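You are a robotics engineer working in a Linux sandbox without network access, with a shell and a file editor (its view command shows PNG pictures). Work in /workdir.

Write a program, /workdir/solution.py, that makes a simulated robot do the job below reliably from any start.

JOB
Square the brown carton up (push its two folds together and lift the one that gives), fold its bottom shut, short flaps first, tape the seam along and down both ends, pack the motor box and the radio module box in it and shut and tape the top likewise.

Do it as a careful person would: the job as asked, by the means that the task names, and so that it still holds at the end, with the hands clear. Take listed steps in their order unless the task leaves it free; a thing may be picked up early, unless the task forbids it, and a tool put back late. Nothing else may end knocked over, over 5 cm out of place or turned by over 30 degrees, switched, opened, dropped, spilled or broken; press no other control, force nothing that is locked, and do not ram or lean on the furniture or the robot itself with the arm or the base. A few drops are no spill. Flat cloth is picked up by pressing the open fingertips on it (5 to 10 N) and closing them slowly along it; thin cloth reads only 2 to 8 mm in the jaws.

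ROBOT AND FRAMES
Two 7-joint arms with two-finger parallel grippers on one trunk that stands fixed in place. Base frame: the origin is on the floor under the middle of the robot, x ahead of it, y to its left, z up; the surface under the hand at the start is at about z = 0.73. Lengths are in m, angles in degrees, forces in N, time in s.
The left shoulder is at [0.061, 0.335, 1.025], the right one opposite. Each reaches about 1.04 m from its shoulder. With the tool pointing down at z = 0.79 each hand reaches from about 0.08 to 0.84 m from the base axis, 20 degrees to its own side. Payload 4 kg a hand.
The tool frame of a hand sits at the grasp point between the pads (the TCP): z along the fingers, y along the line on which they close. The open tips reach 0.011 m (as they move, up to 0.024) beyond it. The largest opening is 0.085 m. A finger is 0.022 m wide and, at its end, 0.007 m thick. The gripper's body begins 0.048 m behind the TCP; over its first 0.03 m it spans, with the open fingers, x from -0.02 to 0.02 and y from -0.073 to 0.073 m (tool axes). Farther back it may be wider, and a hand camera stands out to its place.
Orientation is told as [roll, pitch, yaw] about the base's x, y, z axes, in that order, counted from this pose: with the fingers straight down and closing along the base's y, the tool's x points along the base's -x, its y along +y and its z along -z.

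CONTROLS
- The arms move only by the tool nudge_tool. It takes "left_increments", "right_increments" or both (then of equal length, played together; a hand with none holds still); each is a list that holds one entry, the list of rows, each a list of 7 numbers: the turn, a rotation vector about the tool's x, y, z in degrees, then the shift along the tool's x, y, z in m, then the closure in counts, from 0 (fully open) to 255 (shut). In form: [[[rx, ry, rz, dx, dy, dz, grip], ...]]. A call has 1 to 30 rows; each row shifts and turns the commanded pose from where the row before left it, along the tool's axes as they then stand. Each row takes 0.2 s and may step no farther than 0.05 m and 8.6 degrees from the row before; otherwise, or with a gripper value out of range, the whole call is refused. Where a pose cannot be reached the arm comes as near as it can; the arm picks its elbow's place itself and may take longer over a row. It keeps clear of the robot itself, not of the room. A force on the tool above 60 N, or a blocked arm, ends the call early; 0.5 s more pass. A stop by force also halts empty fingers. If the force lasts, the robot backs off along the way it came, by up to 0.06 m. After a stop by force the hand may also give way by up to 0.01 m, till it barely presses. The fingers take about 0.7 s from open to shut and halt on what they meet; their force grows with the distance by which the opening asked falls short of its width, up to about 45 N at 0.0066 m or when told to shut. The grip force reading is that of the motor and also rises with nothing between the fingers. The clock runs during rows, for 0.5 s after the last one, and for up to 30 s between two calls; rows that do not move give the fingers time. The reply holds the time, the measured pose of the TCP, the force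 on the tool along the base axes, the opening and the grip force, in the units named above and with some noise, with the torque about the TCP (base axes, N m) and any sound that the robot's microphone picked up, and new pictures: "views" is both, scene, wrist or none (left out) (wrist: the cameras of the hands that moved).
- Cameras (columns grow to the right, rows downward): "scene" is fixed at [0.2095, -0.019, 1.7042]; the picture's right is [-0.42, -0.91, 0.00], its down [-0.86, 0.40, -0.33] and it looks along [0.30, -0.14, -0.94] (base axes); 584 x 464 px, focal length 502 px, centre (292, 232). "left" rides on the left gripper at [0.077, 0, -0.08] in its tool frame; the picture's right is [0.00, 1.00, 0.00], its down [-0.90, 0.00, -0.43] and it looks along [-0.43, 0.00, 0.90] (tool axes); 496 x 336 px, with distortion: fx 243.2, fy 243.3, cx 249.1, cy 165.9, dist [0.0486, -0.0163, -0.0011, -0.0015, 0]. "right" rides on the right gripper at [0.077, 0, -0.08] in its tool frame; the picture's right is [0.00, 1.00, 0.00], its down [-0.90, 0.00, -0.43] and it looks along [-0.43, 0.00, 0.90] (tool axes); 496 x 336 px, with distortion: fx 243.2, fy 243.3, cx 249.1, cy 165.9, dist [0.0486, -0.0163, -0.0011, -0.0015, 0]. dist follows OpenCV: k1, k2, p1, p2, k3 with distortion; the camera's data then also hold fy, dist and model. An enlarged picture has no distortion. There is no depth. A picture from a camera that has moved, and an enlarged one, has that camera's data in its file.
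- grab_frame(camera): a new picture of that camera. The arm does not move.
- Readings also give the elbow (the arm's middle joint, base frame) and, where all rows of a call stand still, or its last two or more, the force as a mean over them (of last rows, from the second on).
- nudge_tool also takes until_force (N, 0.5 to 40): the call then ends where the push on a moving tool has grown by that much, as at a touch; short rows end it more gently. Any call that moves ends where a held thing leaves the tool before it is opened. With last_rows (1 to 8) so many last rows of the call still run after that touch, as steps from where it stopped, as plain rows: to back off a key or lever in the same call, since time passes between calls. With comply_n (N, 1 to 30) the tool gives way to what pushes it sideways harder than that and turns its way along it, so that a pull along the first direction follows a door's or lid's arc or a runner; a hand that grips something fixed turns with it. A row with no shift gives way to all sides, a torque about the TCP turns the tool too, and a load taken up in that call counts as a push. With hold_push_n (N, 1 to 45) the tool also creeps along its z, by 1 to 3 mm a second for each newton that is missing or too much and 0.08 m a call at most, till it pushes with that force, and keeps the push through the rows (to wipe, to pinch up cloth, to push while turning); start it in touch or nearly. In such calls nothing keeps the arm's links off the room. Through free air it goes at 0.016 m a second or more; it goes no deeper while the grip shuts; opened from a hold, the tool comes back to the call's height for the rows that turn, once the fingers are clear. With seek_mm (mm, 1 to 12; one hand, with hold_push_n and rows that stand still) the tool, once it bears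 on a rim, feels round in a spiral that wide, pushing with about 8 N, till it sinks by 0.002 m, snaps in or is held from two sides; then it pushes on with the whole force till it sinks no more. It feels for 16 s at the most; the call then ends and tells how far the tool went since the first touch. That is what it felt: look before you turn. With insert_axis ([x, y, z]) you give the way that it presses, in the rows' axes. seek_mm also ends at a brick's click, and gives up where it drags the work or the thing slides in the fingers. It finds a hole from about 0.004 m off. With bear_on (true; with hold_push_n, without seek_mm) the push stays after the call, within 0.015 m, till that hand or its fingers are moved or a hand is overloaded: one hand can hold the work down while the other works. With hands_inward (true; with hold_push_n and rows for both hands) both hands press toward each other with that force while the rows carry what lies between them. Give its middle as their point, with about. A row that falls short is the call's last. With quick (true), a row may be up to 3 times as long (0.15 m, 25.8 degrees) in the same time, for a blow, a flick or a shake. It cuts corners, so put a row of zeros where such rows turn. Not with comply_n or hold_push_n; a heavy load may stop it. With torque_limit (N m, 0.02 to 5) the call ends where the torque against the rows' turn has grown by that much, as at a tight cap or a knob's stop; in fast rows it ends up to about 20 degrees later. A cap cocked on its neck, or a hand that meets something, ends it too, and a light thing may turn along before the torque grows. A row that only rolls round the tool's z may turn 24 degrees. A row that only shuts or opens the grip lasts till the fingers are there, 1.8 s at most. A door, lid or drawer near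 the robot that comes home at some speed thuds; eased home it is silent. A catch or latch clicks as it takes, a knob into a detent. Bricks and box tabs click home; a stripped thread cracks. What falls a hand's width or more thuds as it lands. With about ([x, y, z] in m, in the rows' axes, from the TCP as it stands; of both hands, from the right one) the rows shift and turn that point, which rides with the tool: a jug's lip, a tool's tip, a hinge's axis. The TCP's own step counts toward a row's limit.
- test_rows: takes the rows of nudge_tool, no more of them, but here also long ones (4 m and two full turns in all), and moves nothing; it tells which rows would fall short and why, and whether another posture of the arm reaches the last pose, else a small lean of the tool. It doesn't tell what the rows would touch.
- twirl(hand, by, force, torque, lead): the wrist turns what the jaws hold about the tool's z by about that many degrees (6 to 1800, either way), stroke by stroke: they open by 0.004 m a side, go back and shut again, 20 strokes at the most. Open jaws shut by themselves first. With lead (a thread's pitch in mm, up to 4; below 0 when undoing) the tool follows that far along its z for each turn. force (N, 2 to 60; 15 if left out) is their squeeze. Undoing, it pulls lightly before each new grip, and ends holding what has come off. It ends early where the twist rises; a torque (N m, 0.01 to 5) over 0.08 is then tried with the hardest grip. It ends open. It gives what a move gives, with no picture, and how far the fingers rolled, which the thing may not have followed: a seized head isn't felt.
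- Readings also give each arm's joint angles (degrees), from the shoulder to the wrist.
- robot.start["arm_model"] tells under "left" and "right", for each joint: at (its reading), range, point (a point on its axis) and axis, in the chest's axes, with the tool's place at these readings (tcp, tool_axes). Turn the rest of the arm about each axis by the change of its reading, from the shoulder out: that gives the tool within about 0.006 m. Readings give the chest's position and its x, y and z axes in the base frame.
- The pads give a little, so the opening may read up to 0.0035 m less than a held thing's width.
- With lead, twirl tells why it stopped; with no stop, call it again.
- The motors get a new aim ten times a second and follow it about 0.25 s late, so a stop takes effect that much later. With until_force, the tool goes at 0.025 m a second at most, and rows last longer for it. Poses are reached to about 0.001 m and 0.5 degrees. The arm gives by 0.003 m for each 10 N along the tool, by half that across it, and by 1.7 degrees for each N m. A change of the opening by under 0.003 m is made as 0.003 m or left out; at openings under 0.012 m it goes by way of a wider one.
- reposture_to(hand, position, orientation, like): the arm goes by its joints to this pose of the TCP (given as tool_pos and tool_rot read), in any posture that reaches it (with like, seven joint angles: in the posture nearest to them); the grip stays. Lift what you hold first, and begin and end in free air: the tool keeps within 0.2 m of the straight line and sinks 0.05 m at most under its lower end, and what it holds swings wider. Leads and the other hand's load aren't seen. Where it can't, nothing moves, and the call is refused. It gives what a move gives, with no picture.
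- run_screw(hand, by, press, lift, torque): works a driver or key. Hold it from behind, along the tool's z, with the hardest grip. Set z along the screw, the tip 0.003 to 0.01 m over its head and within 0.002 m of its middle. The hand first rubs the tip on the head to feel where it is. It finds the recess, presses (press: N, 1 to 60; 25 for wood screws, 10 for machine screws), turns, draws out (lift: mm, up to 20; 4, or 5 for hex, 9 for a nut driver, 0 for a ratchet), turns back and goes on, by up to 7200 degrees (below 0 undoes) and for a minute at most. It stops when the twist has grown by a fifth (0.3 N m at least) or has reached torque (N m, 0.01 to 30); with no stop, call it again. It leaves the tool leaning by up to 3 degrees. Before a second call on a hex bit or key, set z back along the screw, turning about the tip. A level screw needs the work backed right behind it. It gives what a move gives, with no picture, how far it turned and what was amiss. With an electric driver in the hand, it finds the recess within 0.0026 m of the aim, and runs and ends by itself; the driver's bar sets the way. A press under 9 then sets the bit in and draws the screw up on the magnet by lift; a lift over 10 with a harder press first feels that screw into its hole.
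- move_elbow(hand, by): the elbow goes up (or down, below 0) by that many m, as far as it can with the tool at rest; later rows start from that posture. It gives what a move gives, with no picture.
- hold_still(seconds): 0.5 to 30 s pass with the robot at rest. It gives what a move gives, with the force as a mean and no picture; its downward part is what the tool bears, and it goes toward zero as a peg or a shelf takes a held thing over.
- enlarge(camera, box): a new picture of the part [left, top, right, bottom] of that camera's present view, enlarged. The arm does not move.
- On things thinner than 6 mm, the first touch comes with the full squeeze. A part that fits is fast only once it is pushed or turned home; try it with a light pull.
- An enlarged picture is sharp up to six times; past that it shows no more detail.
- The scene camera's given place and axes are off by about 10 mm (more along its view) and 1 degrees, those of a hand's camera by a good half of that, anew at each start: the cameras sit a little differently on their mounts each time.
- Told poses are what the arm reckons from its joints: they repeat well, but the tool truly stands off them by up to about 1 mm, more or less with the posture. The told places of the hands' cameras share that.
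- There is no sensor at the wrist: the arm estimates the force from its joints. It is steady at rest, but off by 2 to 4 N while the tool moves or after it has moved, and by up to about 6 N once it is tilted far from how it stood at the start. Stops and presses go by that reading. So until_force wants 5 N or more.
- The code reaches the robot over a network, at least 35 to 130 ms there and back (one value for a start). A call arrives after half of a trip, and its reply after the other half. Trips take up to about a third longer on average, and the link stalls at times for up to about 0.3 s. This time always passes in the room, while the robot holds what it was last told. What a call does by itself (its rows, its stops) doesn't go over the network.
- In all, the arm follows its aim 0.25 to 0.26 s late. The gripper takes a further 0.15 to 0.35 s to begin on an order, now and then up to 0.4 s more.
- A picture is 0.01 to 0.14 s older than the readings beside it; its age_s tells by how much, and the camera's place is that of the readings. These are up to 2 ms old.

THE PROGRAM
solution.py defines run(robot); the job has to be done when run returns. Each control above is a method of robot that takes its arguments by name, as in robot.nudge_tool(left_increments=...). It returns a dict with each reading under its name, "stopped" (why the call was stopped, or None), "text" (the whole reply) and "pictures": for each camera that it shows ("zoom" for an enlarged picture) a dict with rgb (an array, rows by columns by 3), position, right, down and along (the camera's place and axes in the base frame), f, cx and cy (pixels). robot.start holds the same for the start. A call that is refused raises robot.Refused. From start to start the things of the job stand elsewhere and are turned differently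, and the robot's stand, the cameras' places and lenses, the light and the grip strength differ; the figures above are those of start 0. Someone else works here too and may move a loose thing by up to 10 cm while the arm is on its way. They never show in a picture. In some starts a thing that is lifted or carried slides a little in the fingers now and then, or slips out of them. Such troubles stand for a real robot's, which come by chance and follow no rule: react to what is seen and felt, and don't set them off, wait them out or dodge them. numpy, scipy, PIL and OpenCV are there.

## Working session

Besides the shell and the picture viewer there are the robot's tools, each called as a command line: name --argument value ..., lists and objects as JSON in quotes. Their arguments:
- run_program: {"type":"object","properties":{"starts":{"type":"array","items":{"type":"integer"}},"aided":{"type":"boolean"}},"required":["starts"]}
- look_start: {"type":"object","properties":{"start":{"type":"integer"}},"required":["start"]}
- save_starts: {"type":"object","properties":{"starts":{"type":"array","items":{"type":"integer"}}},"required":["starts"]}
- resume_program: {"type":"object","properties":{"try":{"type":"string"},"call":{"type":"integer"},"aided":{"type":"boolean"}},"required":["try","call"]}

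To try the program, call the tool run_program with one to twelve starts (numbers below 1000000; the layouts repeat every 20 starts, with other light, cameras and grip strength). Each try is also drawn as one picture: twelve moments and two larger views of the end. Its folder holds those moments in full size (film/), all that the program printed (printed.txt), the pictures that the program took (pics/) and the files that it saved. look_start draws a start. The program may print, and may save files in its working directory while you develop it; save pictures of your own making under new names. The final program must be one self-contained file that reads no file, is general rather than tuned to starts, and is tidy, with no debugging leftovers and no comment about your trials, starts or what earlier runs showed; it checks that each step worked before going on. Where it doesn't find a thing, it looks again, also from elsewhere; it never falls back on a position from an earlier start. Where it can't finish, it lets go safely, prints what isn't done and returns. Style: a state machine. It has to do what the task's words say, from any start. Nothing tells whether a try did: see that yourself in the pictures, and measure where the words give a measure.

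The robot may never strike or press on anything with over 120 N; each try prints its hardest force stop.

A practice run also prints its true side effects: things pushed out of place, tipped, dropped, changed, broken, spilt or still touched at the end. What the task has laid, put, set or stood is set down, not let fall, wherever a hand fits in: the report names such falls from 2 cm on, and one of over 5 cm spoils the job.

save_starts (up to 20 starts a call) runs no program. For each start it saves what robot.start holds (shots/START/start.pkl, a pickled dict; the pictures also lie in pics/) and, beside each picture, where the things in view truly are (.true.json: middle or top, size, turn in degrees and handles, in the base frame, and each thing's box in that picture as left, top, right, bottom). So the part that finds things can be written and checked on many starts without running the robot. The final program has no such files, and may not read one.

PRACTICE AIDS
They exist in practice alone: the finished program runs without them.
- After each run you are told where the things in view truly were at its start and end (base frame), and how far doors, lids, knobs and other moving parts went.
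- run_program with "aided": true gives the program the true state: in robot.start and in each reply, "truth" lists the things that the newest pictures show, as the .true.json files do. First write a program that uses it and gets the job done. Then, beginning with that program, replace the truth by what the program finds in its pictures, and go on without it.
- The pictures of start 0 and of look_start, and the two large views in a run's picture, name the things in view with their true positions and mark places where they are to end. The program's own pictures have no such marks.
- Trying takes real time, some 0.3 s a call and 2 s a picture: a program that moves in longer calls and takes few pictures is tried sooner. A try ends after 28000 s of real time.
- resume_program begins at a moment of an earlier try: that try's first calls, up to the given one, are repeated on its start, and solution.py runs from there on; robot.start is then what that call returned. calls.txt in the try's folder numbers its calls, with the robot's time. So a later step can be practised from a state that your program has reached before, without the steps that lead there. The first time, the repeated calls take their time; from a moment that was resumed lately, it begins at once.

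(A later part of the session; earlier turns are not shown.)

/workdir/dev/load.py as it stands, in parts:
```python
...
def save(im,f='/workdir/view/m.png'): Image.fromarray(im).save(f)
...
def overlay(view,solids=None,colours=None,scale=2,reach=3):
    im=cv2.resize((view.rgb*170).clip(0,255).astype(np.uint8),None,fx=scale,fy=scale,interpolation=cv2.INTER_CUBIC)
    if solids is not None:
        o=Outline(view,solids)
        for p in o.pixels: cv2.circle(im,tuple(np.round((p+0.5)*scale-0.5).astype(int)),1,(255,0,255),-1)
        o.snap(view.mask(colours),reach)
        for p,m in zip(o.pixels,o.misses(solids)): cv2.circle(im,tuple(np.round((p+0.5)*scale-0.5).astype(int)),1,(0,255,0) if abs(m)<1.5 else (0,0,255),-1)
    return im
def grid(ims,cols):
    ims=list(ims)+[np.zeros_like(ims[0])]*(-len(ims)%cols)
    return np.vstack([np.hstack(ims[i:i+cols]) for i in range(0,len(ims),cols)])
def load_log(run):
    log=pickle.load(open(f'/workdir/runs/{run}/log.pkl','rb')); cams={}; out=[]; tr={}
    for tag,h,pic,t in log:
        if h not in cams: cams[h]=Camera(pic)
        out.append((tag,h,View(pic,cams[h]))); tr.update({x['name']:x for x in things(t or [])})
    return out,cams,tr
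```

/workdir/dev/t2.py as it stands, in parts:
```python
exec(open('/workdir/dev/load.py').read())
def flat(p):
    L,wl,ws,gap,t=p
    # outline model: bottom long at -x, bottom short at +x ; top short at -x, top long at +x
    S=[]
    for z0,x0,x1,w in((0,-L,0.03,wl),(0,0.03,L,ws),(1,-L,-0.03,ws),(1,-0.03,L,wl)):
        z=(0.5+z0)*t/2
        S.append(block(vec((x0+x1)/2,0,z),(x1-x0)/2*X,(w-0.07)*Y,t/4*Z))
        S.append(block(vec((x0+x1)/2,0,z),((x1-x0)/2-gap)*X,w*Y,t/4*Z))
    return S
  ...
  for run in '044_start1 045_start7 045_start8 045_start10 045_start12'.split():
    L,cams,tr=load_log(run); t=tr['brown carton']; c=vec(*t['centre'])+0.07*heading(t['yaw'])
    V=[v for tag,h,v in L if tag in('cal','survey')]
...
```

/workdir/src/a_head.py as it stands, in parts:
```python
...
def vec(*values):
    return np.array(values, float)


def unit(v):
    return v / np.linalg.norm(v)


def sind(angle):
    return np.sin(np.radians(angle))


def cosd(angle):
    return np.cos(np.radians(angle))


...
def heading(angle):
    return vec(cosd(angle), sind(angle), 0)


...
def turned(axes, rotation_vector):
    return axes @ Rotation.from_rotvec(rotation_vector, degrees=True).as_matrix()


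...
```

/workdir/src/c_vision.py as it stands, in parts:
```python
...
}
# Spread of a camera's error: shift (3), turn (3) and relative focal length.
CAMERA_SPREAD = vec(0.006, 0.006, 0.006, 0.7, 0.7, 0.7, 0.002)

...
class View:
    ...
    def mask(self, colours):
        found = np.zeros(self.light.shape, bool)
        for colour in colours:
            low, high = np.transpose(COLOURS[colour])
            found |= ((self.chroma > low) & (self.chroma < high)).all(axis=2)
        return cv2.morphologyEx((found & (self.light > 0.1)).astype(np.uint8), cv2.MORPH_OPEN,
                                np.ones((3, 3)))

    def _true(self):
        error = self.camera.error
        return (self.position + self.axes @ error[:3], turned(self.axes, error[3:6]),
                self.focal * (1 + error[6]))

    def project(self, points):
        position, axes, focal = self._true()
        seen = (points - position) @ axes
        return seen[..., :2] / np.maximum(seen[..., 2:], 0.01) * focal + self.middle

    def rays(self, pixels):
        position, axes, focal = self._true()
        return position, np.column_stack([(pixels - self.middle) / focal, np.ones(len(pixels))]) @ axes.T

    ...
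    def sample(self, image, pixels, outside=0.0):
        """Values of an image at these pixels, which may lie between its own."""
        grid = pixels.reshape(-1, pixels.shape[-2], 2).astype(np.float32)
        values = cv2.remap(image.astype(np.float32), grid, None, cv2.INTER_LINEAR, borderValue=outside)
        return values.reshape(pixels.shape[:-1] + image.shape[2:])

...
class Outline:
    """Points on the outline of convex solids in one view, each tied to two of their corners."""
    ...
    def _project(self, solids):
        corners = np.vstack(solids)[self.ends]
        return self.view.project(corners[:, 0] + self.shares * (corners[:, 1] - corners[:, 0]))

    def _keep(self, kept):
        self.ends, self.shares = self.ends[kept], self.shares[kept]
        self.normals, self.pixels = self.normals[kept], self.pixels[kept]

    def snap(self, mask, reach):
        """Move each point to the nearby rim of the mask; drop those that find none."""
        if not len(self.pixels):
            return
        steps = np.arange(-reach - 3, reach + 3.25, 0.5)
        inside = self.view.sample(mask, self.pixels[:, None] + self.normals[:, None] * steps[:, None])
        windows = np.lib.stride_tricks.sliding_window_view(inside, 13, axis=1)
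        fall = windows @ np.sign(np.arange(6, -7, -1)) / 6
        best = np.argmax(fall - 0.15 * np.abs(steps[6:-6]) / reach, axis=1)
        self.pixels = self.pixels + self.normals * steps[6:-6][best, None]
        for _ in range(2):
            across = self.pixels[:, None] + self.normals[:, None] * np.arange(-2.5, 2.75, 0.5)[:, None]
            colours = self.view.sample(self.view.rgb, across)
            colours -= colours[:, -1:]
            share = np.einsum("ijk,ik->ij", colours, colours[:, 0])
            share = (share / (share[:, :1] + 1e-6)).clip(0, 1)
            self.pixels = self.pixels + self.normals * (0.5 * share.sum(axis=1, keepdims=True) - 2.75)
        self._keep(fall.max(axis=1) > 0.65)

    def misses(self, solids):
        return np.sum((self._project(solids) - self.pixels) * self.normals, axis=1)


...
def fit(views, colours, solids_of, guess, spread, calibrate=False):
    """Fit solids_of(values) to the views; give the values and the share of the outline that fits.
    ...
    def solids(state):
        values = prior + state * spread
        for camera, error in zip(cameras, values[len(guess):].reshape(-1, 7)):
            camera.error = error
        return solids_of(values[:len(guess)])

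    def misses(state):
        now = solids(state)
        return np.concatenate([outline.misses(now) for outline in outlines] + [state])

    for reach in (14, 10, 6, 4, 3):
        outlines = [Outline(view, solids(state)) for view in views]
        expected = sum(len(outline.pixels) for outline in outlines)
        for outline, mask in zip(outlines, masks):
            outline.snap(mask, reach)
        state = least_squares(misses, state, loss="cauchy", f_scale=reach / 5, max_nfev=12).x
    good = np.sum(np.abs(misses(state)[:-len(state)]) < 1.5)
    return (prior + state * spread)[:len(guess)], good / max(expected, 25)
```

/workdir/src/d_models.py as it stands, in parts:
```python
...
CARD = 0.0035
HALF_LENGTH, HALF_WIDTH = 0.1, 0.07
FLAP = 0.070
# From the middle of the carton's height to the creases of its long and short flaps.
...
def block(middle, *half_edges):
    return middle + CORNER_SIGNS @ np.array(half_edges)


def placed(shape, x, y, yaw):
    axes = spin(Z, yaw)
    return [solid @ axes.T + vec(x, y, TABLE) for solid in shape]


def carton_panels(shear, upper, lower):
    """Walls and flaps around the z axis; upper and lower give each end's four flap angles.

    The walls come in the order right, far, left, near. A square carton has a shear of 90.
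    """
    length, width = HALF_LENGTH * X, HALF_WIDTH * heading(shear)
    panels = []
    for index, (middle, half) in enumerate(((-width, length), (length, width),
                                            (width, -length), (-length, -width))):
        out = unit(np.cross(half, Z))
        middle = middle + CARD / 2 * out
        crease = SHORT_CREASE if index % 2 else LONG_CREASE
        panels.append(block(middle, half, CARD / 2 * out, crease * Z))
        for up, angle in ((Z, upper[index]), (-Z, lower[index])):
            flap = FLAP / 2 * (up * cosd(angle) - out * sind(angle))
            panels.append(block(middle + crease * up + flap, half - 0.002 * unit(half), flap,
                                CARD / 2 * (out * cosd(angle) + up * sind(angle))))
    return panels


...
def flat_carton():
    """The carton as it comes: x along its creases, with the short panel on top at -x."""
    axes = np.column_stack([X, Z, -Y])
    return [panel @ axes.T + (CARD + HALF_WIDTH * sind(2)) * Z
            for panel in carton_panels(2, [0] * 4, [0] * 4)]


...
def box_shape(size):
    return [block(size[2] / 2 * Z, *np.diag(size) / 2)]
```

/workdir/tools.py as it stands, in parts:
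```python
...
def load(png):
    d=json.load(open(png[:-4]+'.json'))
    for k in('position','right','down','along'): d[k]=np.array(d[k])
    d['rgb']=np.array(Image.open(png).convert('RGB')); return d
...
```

View /workdir/view/m.png

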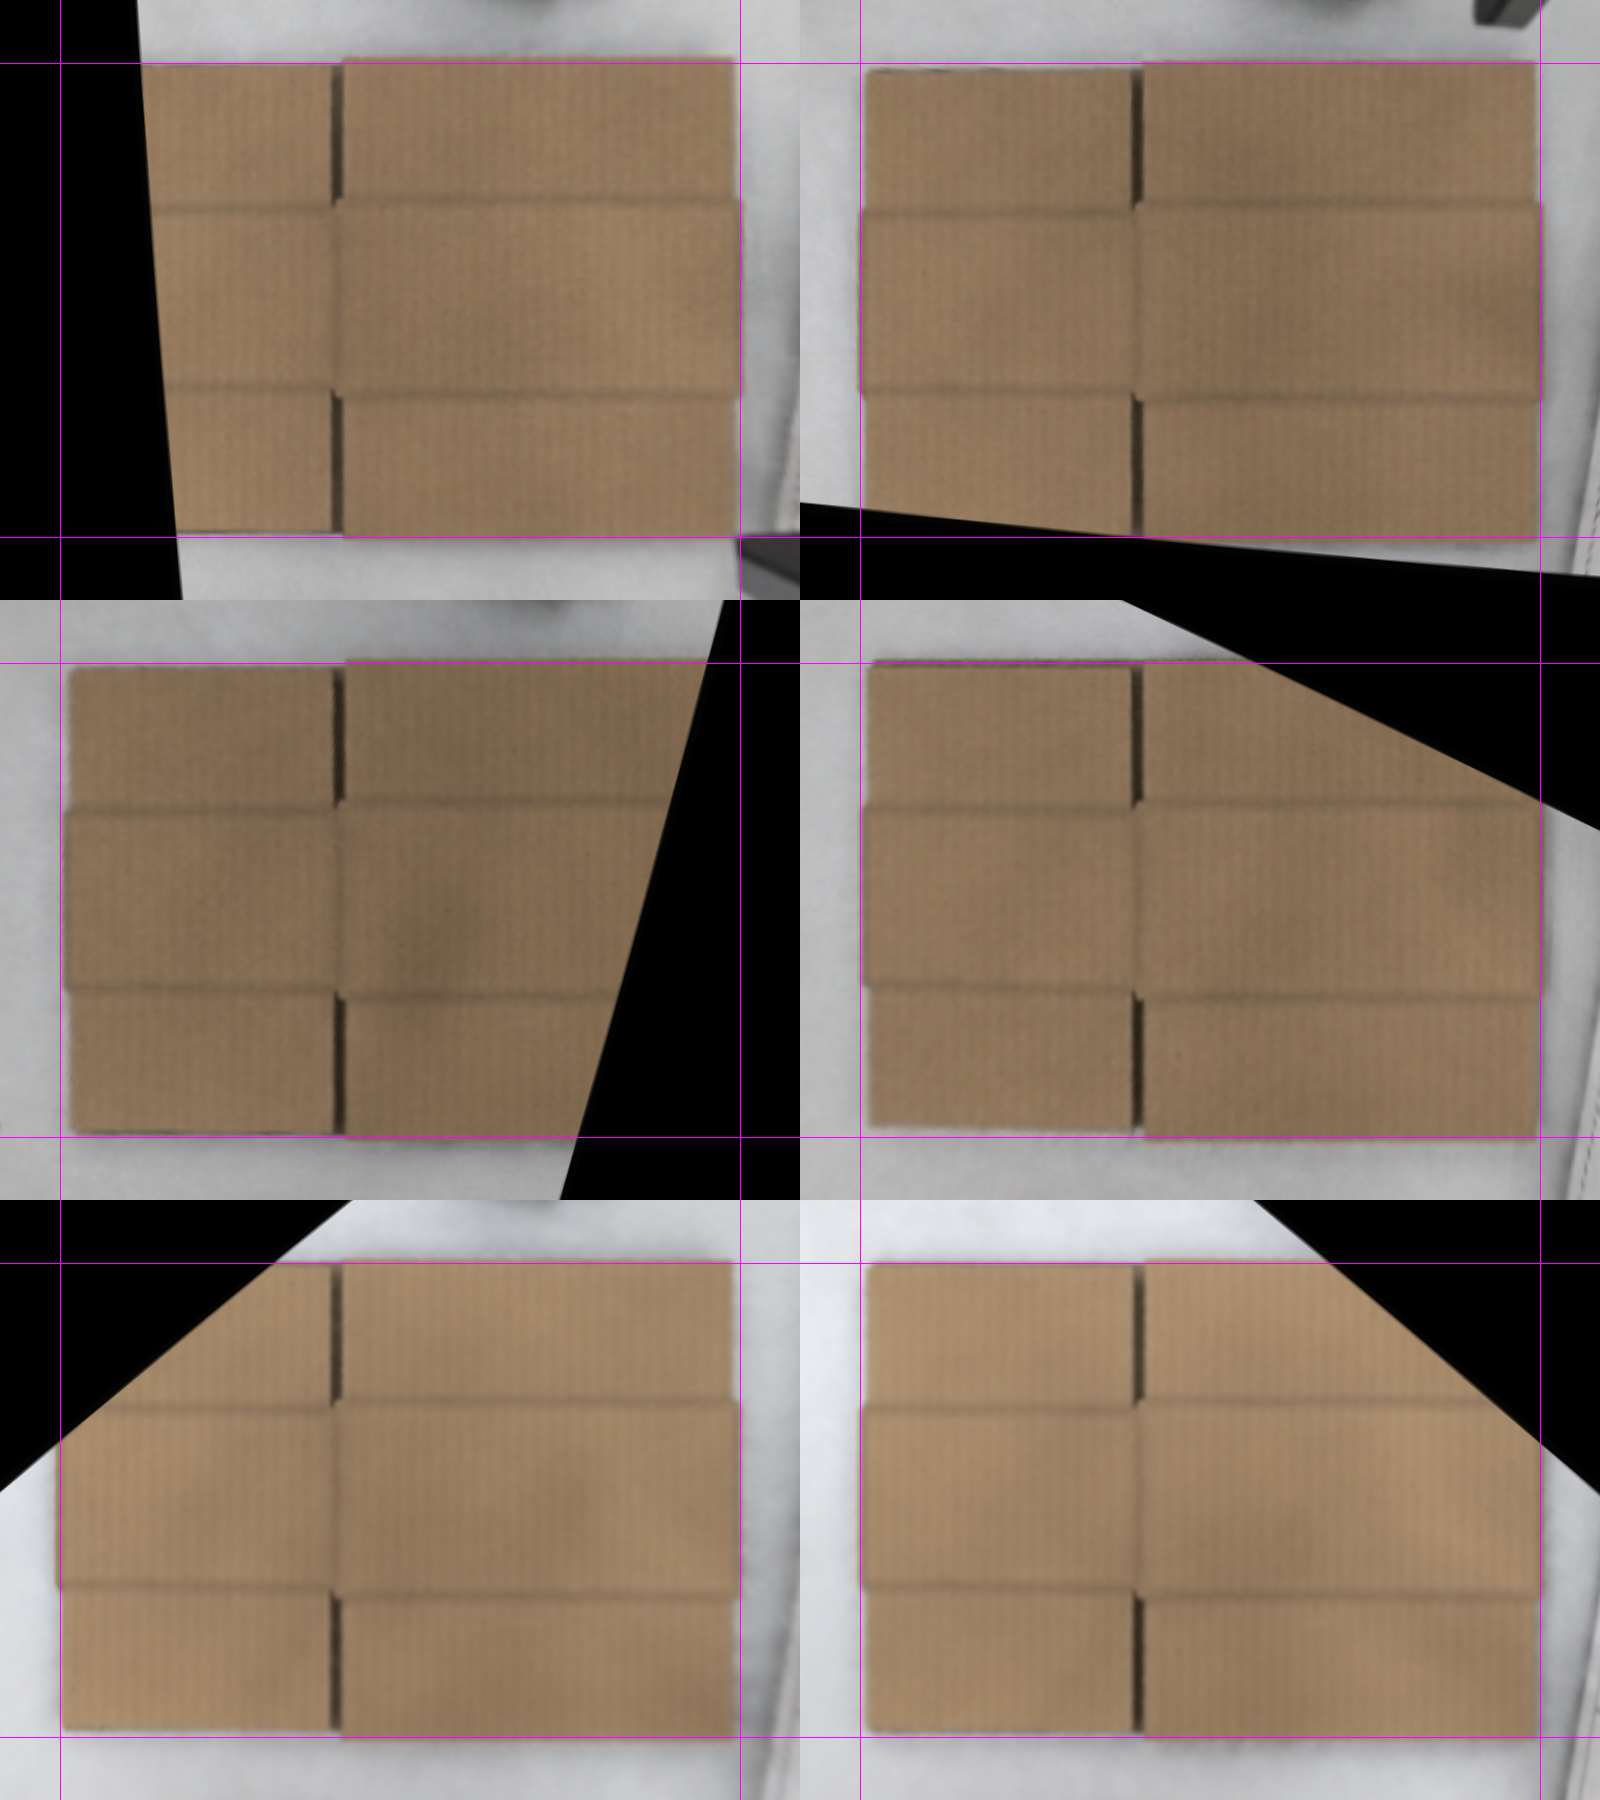

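```bash
cd /workdir; python3 - <<'E'
import re
s=open('src/c_vision.py').read()
old=s[s.index("        for _ in range(2):\n            across"):s.index("        self._keep(fall.max")]
new='''        steps = np.arange(-2.75, 3, 0.5)
        colours = self.view.sample(self.view.rgb, self.pixels[:, None] + self.normals[:, None] * steps[:, None])
        slope = np.einsum("ijk,ik->ij", np.diff(colours, axis=1), colours[:, -1] - colours[:, 0])
        weights = (slope / (slope.max(axis=1, keepdims=True) + 1e-9)).clip(0.5, 1) - 0.499
        self.pixels += self.normals * (weights @ (steps[1:] - 0.25) / weights.sum(axis=1))[:, None]
'''
s=s.replace(old,new)
open('src/c_vision.py','w').write(s)
E
python3 dev/t2.py
```

```text
044_start1 q 0.87 mad 0.53 err [ 0.9 -1.2] 0.6 [171.2 120.  116.    3.5   5.1] [-3.  -1.9  2.7  0.3  0.1 -0.2 -0. ] [ 8.9 -1.3  5.6  0.1 -0.3  0.8  0. ]
045_start7 q 0.86 mad 0.33 err [ 0.5 -1.6] 0.7 [171.7 120.3 116.4   3.5   1.8] [ 3.8 -3.5  6.4 -0.1  0.4 -0.6 -0. ] [-2.5 -8.   0.5 -0.5  1.2 -0.2  0. ]
045_start8 q 0.85 mad 0.59 err [ 0.7 -2.1] 0.4 [173.2 121.1 118.    3.4   3.3] [-2.1 -8.6 -1.5  0.4  0.9 -0.6  0. ] [-6.7 -2.2 -5.4  0.3  0.6 -0.   0. ]
045_start10 q 0.85 mad 0.59 err [-0.4  0.3] -0.2 [171.8 119.7 117.5   3.5   4.5] [ 9.   5.6 -8.2  0.6 -0.7 -0.5 -0. ] [ 5.2  2.6  4.3  0.4 -0.2  0.4  0. ]
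045_start12 q 0.80 mad 0.50 err [1.1 0.8] -0.3 [173.5 120.4 119.9   3.8   0.5] [-4.   0.  -3.4 -0.  -0.8 -0.6 -0. ] [  5.2 -12.5  -7.9  -0.2  -1.3   0.6   0. ]
```

```bash
cd /workdir; cat > dev/t3.py <<'E'
exec(open('/workdir/dev/load.py').read())
src=open('/workdir/dev/t2.py').read(); exec(src[src.index('def flat'):src.index('for fs')])
CAMERA_SPREAD[6]=1e-5
run=sys.argv[1]
L,cams,tr=load_log(run); t=tr['brown carton']; c=vec(*t['centre'])+0.07*heading(t['yaw']); print(t)
V=[v for tag,h,v in L if tag in('cal','survey')]
g=vec(*c[:2],t['yaw'],0.171,0.1195,0.1155,0.003,0.007)
x,q=fit(V,['card'],lambda v:placed(flat(v[3:]),*v[:3]),g,vec(0.05,0.05,10,1e-5,1e-5,1e-5,1e-5,1e-5),True)
S=placed(flat(x[3:]),*x[:3]); ims=[]
for v in V:
    im=(v.rgb*120).clip(0,255).astype(np.uint8).copy()
    o=Outline(v,S); o.snap(v.mask(['card']),3)
    for p,n,m in zip(o.pixels,o.normals,o.misses(S)): cv2.line(im,tuple(p.astype(int)),tuple((p-n*m*12).astype(int)),(0,255,0) if m<0 else (255,0,0),1)
    ims.append(im)
save(grid(ims,3))
E
python3 dev/t3.py 045_start12
```

```text
{'name': 'brown carton', 'centre': [0.489, -0.116, 0.732], 'size': [0.2, 0.096, 0.004], 'yaw': 15.0, 'tilt': 0, 'foot_top_z': [0.73, 0.733]}
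```

View /workdir/view/m.png

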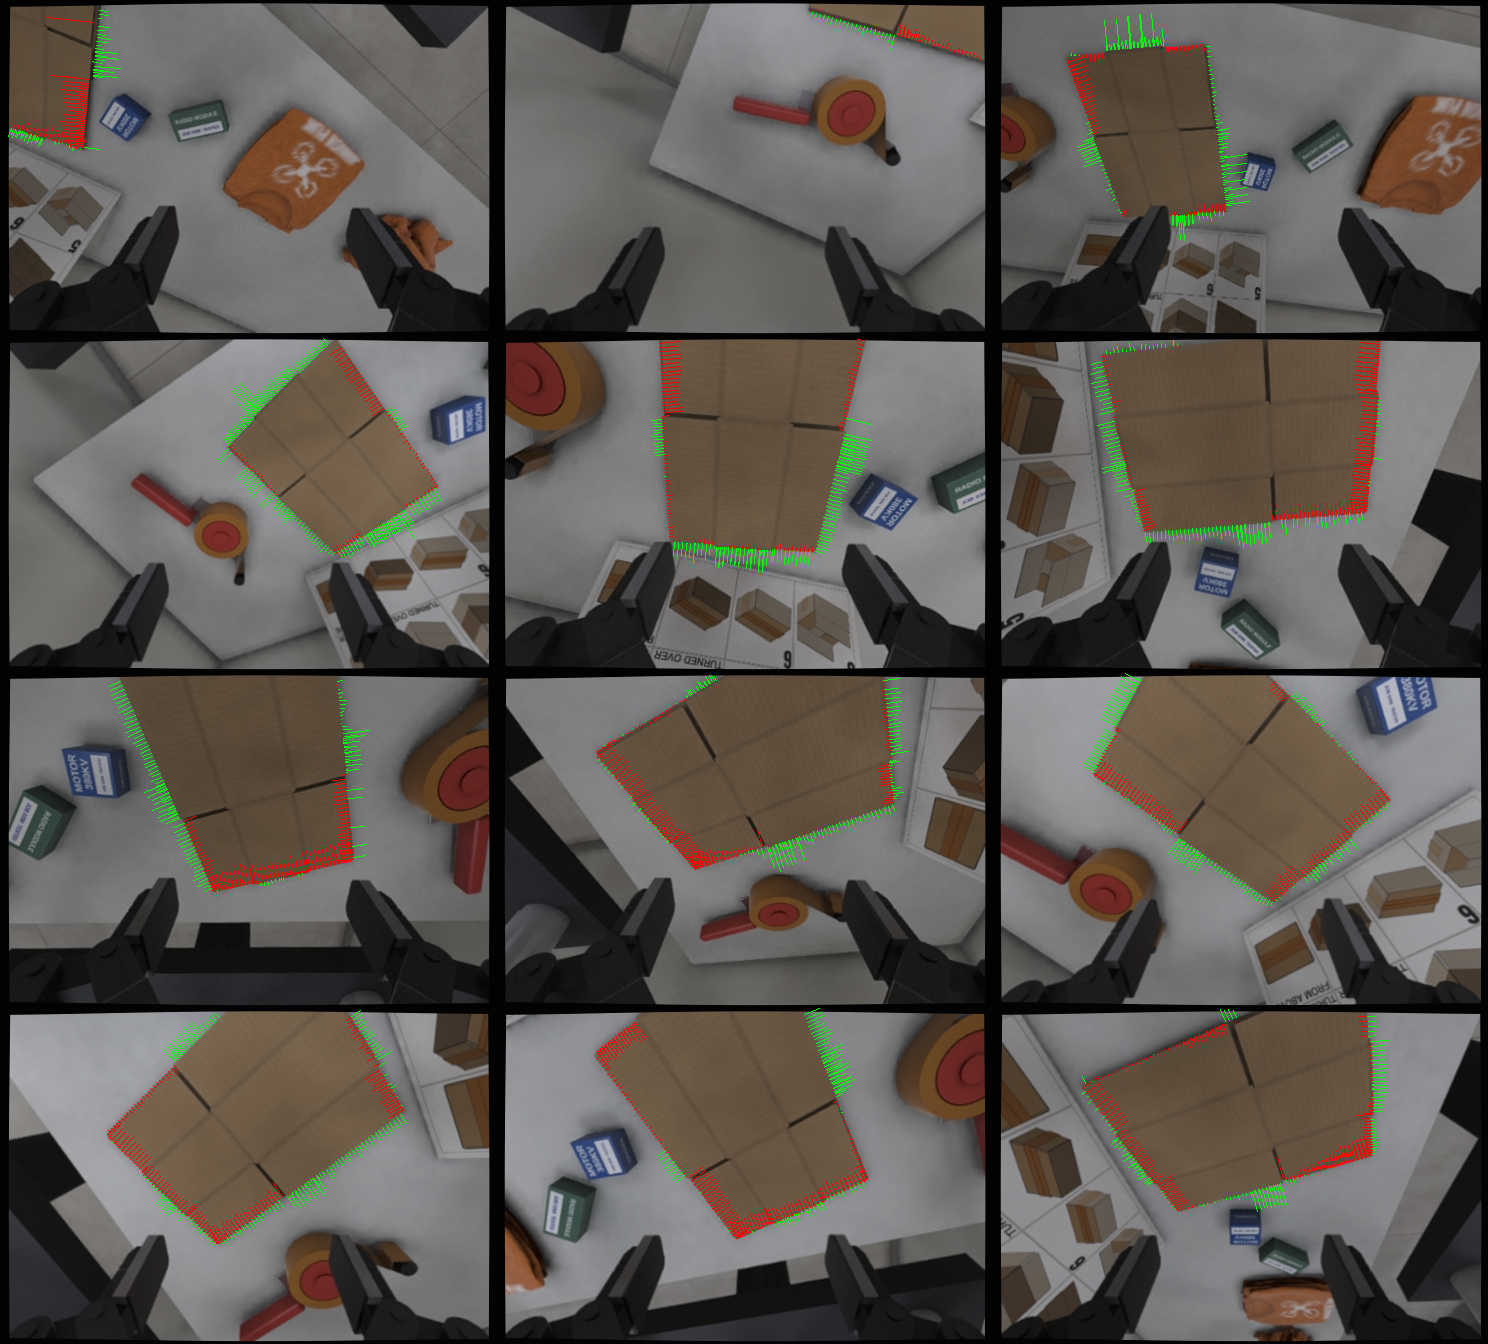

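```bash
cd /workdir; cat > dev/t2.py <<'E'
exec(open('/workdir/dev/load.py').read())
def flat(p):
    L,wl,ws,gap,t,bl,bs,sl,tb=p
    S=[]
    for z,x0,x1,w in((tb,-L,0.03,bl),(tb,0.03,L,bs),(t,-L,-0.03,ws),(t,-0.03,L,wl)):
        z0,z1=(z,z) if z==tb else ((z,z+sl) if x0<-0.1 else (z+sl,z))
        m=vec((x0+x1)/2,0,(z0+z1)/2-CARD/2); h=vec((x1-x0)/2,0,(z1-z0)/2)
        S.append(block(m,h,(w-0.07)*Y,CARD/2*Z))
        S.append(block(m,h-gap*X,w*Y,CARD/2*Z))
    return S
CAMERA_SPREAD[6]=1e-5
for run in '044_start1 045_start7 045_start8 045_start10 045_start12'.split():
    L,cams,tr=load_log(run); t=tr['brown carton']; c=vec(*t['centre'])+0.07*heading(t['yaw'])
    V=[v for tag,h,v in L if tag in('cal','survey')]
    g=vec(*c[:2],t['yaw'],0.171,0.1185,0.1145,0.003,0.007,0.116,0.114,0.002,0.0035)
    x,q=fit(V,['card'],lambda v:placed(flat(v[3:]),*v[:3]),g,vec(0.05,0.05,10,.01,.01,.01,.01,.01,.01,.01,.01,1e-6),True)
    S=placed(flat(x[3:]),*x[:3]); ms=[]
    for v in V:
        o=Outline(v,S); o.snap(v.mask(['card']),3); ms+=list(o.misses(S))
    print(run,'q %.2f mad %.2f'%(q,np.median(np.abs(ms))),'err',((x[:2]-c[:2])*1000).round(1),round(x[2]-t['yaw'],1),(x[3:]*1000).round(1),*[(cams[h].error*[1000,1000,1000,1,1,1,1000]).round(1) for h in cams])
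print([ (k,t) for k,t in tr.items() if 'carton' in k])
E
python3 dev/t2.py
```

```text
044_start1 q 0.92 mad 0.39 err [ 1.2 -1.2] 0.4 [171.4 120.4 117.5   3.4   4.2 117.9 120.8   1.1   3.5] [-5.4 -2.1  2.2  0.3  0.4 -0.  -0. ] [ 7.1  1.3  5.8  0.5 -0.   0.7  0. ]
045_start7 q 0.92 mad 0.29 err [ 0.6 -1.5] 0.3 [172.  121.4 118.1   3.5   3.7 118.1 121.7  -0.4   3.5] [ 2.3  2.1  5.2  0.4  0.5 -0.3 -0. ] [-1.1 -5.4 -1.9 -0.4  1.  -0.1 -0. ]
045_start8 q 0.92 mad 0.35 err [ 0.5 -2.3] 0.1 [173.7 121.8 118.7   3.4   3.8 119.  114.4   1.5   3.5] [ 1.6 -7.7 -1.5  0.3  0.3 -0.1 -0. ] [-4.7  2.7 -6.1  0.8  0.3  0.2 -0. ]
045_start10 q 0.87 mad 0.32 err [-0.6  0.6] -0.2 [170.5 120.1 116.9   3.4   3.6 117.1 120.1   0.5   3.5] [ 8.   5.5 -5.1  0.6 -0.6 -0.3 -0. ] [2.9 0.3 5.6 0.2 0.1 0.3 0. ]
045_start12 q 0.93 mad 0.37 err [1.2 0.7] -0.4 [173.5 121.5 118.7   3.6   3.7 119.2 114.    2.    3.5] [-6.1  4.3 -6.1  0.2 -0.5 -0.5 -0. ] [  2.8  -7.9 -10.6   0.2  -1.    0.6   0. ]
[('brown carton', {'name': 'brown carton', 'centre': [0.489, -0.116, 0.732], 'size': [0.2, 0.096, 0.004], 'yaw': 15.0, 'tilt': 0, 'foot_top_z': [0.73, 0.733]}), ('brown carton inside', {'name': 'brown carton inside', 'top': [0.5, -0.157, 0.803], 'size': [0.188, 0.128], 'yaw': 15.0}), ('brown carton left bottom flap', {'name': 'brown carton left bottom flap', 'centre': [0.48, -0.201, 0.738], 'handles': [[0.509, -0.222, 0.739]], 'moves': 'turns', 'axis': [0.97, 0.25, 0.03], 'pivot': [0.471, -0.166, 0.738], 'now': 0.0, 'shut_open': [90.0, 0.0]}), ('brown carton front bottom flap', {'name': 'brown carton front bottom flap', 'centre': [0.511, -0.197, 0.732], 'handles': [[0.486, -0.232, 0.732]], 'moves': 'turns', 'axis': [-0.97, -0.25, 0.0], 'pivot': [0.502, -0.163, 0.732], 'now': 0.0, 'shut_open': [90.0, 0.0]}), ('brown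 carton left wall', {'name': 'brown carton left wall', 'centre': [0.46, -0.124, 0.738], 'moves': 'turns', 'axis': [0.25, -0.97, 0.0], 'pivot': [0.528, -0.106, 0.739], 'now': 2.0, 'shut_open': [90.0, 0.0]}), ('brown carton left top flap', {'name': 'brown carton left top flap', 'centre': [0.44, -0.046, 0.738], 'handles': [[0.433, -0.02, 0.738]], 'moves': 'turns', 'axis': [-0.97, -0.25, -0.03], 'pivot': [0.449, -0.081, 0.738], 'now': 0.0, 'shut_open': [90.0, 0.0]}), ('brown carton front top flap', {'name': 'brown carton front top flap', 'centre': [0.468, -0.035, 0.732], 'handles': [[0.461, -0.009, 0.732]], 'moves': 'turns', 'axis': [0.97, 0.25, 0.0], 'pivot': [0.477, -0.069, 0.732], 'now': 0.0, 'shut_open': [90.0, 0.0]}), ('brown carton back top flap', {'name': 'brown carton back top flap', 'centre': [0.603, 0.001, 0.741], 'handles': [[0.596, 0.027, 0.741]], 'moves': 'turns', 'axis': [-0.97, -0.25, 0.0], 'pivot': [0.612, -0.034, 0.741], 'now': 0.0, 'shut_open': [90.0, 0.0]}), ('brown carton back bottom flap', {'name': 'brown carton back bottom flap', 'centre': [0.646, -0.162, 0.741], 'handles': [[0.684, -0.18, 0.741]], 'moves': 'turns', 'axis': [0.97, 0.25, 0.0], 'pivot': [0.637, -0.127, 0.741], 'now': 0.0, 'shut_open': [90.0, 0.0]}), ('brown carton right top flap', {'name': 'brown carton right top flap', 'centre': [0.633, 0.004, 0.734], 'handles': [[0.627, 0.031, 0.734]], 'moves': 'turns', 'axis': [0.97, 0.25, 0.03], 'pivot': [0.643, -0.03, 0.734], 'now': -0.0, 'shut_open': [90.0, 0.0]}), ('brown carton back wall', {'name': 'brown carton back wall', 'centre': [0.625, -0.081, 0.741], 'moves': 'turns', 'axis': [0.25, -0.97, 0.0], 'pivot': [0.721, -0.055, 0.739], 'now': 178.0, 'shut_open': [90.0, 0.0]}), ('carton leaflet', {'name': 'carton leaflet', 'centre': [0.858, -0.04, 0.863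], 'size': [0.42, 0.193, 0.265], 'yaw': -85.0, 'tilt': 0, 'foot_top_z': [0.73, 0.995]})]
```

```bash
cd /workdir; python3 - <<'E'
s=open('src/c_vision.py').read()
s=s.replace("# Spread of a camera's error: shift (3), turn (3) and relative focal length.\nCAMERA_SPREAD = vec(0.006, 0.006, 0.006, 0.7, 0.7, 0.7, 0.002)",
"# Spread of a camera's error: shift (3), turn (3) and the pixels by which dark things look wider.\nCAMERA_SPREAD = vec(0.005, 0.005, 0.006, 0.6, 0.6, 0.6, 0.5)")
s=s.replace('''        error = self.camera.error
        return (self.position + self.axes @ error[:3], turned(self.axes, error[3:6]),
                self.focal * (1 + error[6]))
''','''        error = self.camera.error
        return self.position + self.axes @ error[:3], turned(self.axes, error[3:6])
''')
s=s.replace("position, axes, focal = self._true()","position, axes = self._true()").replace("* focal + self.middle","* self.focal + self.middle").replace("/ focal, np.ones","/ self.focal, np.ones")
s=s.replace("        return np.sum((self._project(solids) - self.pixels) * self.normals, axis=1)","        return np.sum((self._project(solids) - self.pixels) * self.normals, axis=1) + self.view.camera.error[6]")
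open('src/c_vision.py','w').write(s)
s=open('src/d_models.py').read()
s=s.replace("half - 0.002 * unit(half)","half - 0.0035 * unit(half)").replace("FLAP = 0.070","FLAP = 0.071")
open('src/d_models.py','w').write(s)
E
cat > dev/t1.py <<'E'
exec(open('/workdir/dev/load.py').read())
import time
for run in '044_start1 045_start7 045_start8 045_start10 045_start12'.split():
  for sel in(0,1,2):
    L,cams,tr=load_log(run); t=tr['brown carton']; c=vec(*t['centre'])+0.07*heading(t['yaw'])
    V=[v for tag,h,v in L if tag in(('cal',),('cal','survey'),('cal','survey','leaf'))[sel]]; shape=flat_carton(); t0=time.time()
    x,q=fit(V,['card'],lambda v:placed(shape,*v),vec(*c[:2],t['yaw']),vec(0.05,0.05,10),True)
    S=placed(shape,*x); ms=[]
    for v in V:
        o=Outline(v,S); o.snap(v.mask(['card']),3); ms+=list(o.misses(S))
    print(run,'q %.2f mad %.2f'%(q,np.median(np.abs(ms))),'err',((x[:2]-c[:2])*1000).round(1),round(x[2]-t['yaw'],1),*[(cams[h].error*[1000,1000,1000,1,1,1,1]).round(1) for h in cams])
E
python3 dev/t1.py
```

```text
044_start1 q 0.91 mad 0.43 err [ 0.4 -0.2] 0.2 [-1.9 -0.7  5.3  0.5 -0.2  0.2 -1.9] [ 6.2  3.1  6.9  0.7  0.   0.9 -1.2]
044_start1 q 0.93 mad 0.46 err [ 0.6 -0.2] 0.5 [-0.5 -1.3 -0.   0.1 -0.3 -0.  -0. ] [ 6.4  4.9  3.4  0.8  0.   0.7 -0. ]
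044_start1 q 0.94 mad 0.48 err [ 0.6 -0.2] 0.5 [-1.  -1.2  0.2  0.2 -0.2  0.  -0.1] [ 6.2  4.8  3.6  0.8  0.   0.8 -0.1]
045_start7 q 0.92 mad 0.38 err [ 0.6 -0.2] -1.3 [ 4.8  2.6  9.8  0.7 -0.3  1.2 -2.2] [ 2.8 -4.8  2.3 -0.1 -0.   1.4 -2. ]
045_start7 q 0.92 mad 0.42 err [ 0.6 -0.2] -0.0 [ 3.6  2.2  6.1  0.4  0.2  0.  -1. ] [ 2.  -5.5 -4.9 -0.6  0.4  0.3  0.3]
045_start7 q 0.92 mad 0.42 err [ 0.6 -0.2] -0.0 [ 3.6  2.2  6.1  0.4  0.2  0.  -1. ] [ 2.  -5.5 -4.9 -0.6  0.4  0.3  0.3]
045_start8 q 0.48 mad 0.38 err [-1.8  1.1] 0.1 [ 1.7 -6.3  0.2  0.6  0.3 -0.1 -1. ] [-20.5   6.5   2.7   2.8   0.1   0.1  -4.2]
045_start8 q 0.86 mad 0.49 err [-0.9 -0.1] 0.2 [ 1.5 -7.8 -3.7  0.1  0.4 -0.2  0.3] [-4.   4.7 -4.4  1.1  0.2 -0.  -0.2]
045_start8 q 0.87 mad 0.52 err [-1.  -0.1] -0.0 [ 0.8 -8.1 -3.8  0.1  0.4 -0.1  0.4] [-4.4  3.9 -5.   1.   0.2  0.3 -0.1]
045_start10 q 0.92 mad 0.42 err [-0.6  2.1] -0.7 [ 9.5  6.3 -6.8  0.6 -0.9  0.  -1.2] [ 3.7  3.2  6.6  0.7 -0.2  0.8 -1.8]
045_start10 q 0.93 mad 0.41 err [-0.2  1.8] -0.4 [  8.8   4.8 -11.1   0.2  -0.7  -0.3   0.1] [ 1.8  2.1 -0.5  0.1  0.2  0.5  0.5]
045_start10 q 0.94 mad 0.42 err [-0.2  1.9] -0.3 [  8.8   4.9 -11.2   0.2  -0.7  -0.4   0.1] [ 2.5  0.3 -0.2 -0.2  0.1  0.5  0.4]
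045_start12 q 0.59 mad 0.67 err [-0.2  0.2] 0.0 [-7.7  3.2  8.7  0.7 -0.1 -0.8 -3.8] [-2.9 -7.6  2.6  0.8 -0.2  0.5 -3.5]
045_start12 q 0.90 mad 0.56 err [-0.1  0.1] -0.3 [-3.7  2.7 -4.2 -0.1 -0.9 -0.5 -0.1] [-0.4 -8.1 -8.7  0.1 -0.6  0.7 -0.4]
045_start12 q 0.91 mad 0.56 err [-0.2  0.3] -0.2 [-4.   5.2 -4.7  0.3 -0.8 -0.6  0. ] [  1.7 -10.6 -11.   -0.4  -0.8   0.5   0.5]
```

```bash
cd /workdir; python3 - <<'E'
s=open('src/c_vision.py').read()
old=s[s.index("    def misses(state):"):]
new='''    def misses(state):
        now = solids(state)
        return np.concatenate([outline.misses(now) for outline in outlines])

    def costs(state):
        scaled = misses(state) * 5 / reach
        return np.concatenate([reach / 12 * np.sign(scaled) * np.sqrt(np.log1p(scaled ** 2)), state])

    for reach in (14, 10, 6, 4, 3):
        outlines = [Outline(view, solids(state)) for view in views]
        expected = sum(len(outline.pixels) for outline in outlines)
        for outline, mask in zip(outlines, masks):
            outline.snap(mask, reach)
        state = least_squares(costs, state, max_nfev=10).x
    good = np.sum(np.abs(misses(state)) < 1.6)
    return (prior + state * spread)[:len(guess)], good / max(expected, 25)


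'''
s=s.replace(old,new).replace("0.6, 0.6, 0.6, 0.5)","0.6, 0.6, 0.6, 0.3)")
open('src/c_vision.py','w').write(s)
E
python3 dev/t1.py | awk 'NR%3==2'
cat > dev/t4.py <<'E'
exec(open('/workdir/dev/load.py').read())
def gun(p):
    r,z0,z1,hx0,hx1,hy,hw,hz0,hz1=p
    a=np.arange(0,360,15)
    roll=np.array([(0.036+r*cosd(t),0.0075+r*sind(t),z) for t in a for z in(z0,z1)])
    return [roll,block(vec((hx0+hx1)/2,hy,(hz0+hz1)/2),(hx1-hx0)/2*X,hw*Y,(hz1-hz0)/2*Z)]
ims=[]
for run in '044_start1 045_start7 045_start8 045_start10 045_start12'.split():
    L,cams,tr=load_log(run); t=tr['brown carton']; c=vec(*t['centre'])+0.07*heading(t['yaw'])
    V=[v for tag,h,v in L if tag in('cal','survey')]; shape=flat_carton()
    fit(V,['card'],lambda v:placed(shape,*v),vec(*c[:2],t['yaw']),vec(0.05,0.05,10),True)
    t=tr['red tape gun']; V=[v for tag,h,v in L if h=='right']; C=['roll','red','orange']
    x,q=fit(V,C,lambda v:placed(gun(v[3:]),*v[:3]),vec(*t['centre'][:2],t['yaw'],0.055,0.005,0.053,-0.15,-0.025,-0.017,0.011,0.015,0.043),vec(0.02,0.02,5,*[0.01]*9))
    print(run,round(q,2),((x[:2]-t['centre'][:2])*1000).round(1),round(x[2]-t['yaw'],1),(x[3:]*1000).round(1))
    S=placed(gun(x[3:]),*x[:3]); ims+=[overlay(v,S,C,1) for tag,h,v in L if tag=='gun'][:1]+[overlay(V[0],S,C,1)]
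    for n,C,size in(('motor box',['blue'],(0.056,0.056,0.04)),('radio module box',['green'],(0.095,0.052,0.032))):
        t=tr[n]; V=[v for tag,h,v in L if tag==n]; sh=box_shape(size)
        x,q=fit(V,C,lambda v:placed(sh,*v),vec(*t['centre'][:2],t['yaw']),vec(0.02,0.02,10))
        print('   ',n,round(q,2),((x[:2]-t['centre'][:2])*1000).round(1),round(x[2]-t['yaw'],1)); ims.append(overlay(V[0],placed(sh,*x),C,1))
print(tr['red tape gun'])
save(grid(ims[:16],4))
E
python3 dev/t4.py
```

```text
044_start1 q 0.96 mad 0.46 err [ 0.6 -0.2] 0.5 [-0.9 -1.2 -0.2  0.1 -0.2 -0.  -0. ] [5.8 3.7 2.9 0.6 0.1 0.7 0. ]
045_start7 q 0.95 mad 0.51 err [ 0.6 -0.2] 0.1 [ 3.3  1.3  3.   0.1  0.3 -0.1 -0. ] [ 1.8 -4.1 -3.9 -0.3  0.4  0.2  0.1]
045_start8 q 0.88 mad 0.47 err [-0.9 -0.1] 0.2 [ 2.1 -7.1 -3.   0.3  0.3 -0.2  0.1] [-3.7  3.3 -5.1  0.9  0.2  0.  -0.1]
045_start10 q 0.96 mad 0.41 err [-0.3  1.8] -0.4 [  8.2   4.1 -11.3   0.1  -0.6  -0.3   0.1] [2.  1.6 0.2 0.1 0.2 0.5 0.3]
045_start12 q 0.94 mad 0.58 err [-0.2  0.2] -0.3 [-4.2  2.4 -4.4 -0.1 -0.9 -0.5 -0.1] [-0.4 -7.9 -9.1  0.1 -0.6  0.7 -0.1]
044_start1 0.81 [0.1 1.8] -0.2 [  53.8   48.5   52.  -152.   -28.1  -18.5   10.5   14.8   41.5]
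    motor box 0.87 [-1.2 -1.2] -0.2
    radio module box 0.82 [ 1.5 -1.6] 0.5
045_start7 0.67 [ 0.  -6.5] 0.2 [  46.4    2.4   52.1 -152.9  -24.2  -10.9   10.1   14.2   41.4]
    motor box 1.0 [-0.3  0.3] -0.4
    radio module box 0.62 [-4.9 -1.2] 0.2
045_start8 0.67 [-3.7 -6.6] -0.2 [  46.6   -2.5   52.5 -149.3  -19.6  -12.2   10.    13.1   41. ]
    motor box 0.91 [-1.  -0.4] -0.0
    radio module box 0.51 [-3.4  5.2] 0.4
045_start10 0.71 [ 3.2 -3. ] -0.2 [  46.6  -10.5   50.4 -153.4  -27.6  -11.3   10.    12.3   40.3]
    motor box 0.72 [ 1. -0.] 0.7
    radio module box 0.72 [1.5 0.4] -0.4
045_start12 0.8 [-1.3  2.8] -0.1 [  53.6   50.5   53.  -152.3  -23.6  -18.9   10.2   14.2   41.4]
    motor box 0.85 [-0.4  0.2] -0.7
    radio module box 0.78 [-1.4  1. ] -0.0
{'name': 'red tape gun', 'centre': [0.529, -0.369, 0.759], 'size': [0.307, 0.125, 0.058], 'yaw': 16.0, 'tilt': 0, 'foot_top_z': [0.73, 0.788], 'handles': [[0.444, -0.411, 0.759]]}
```

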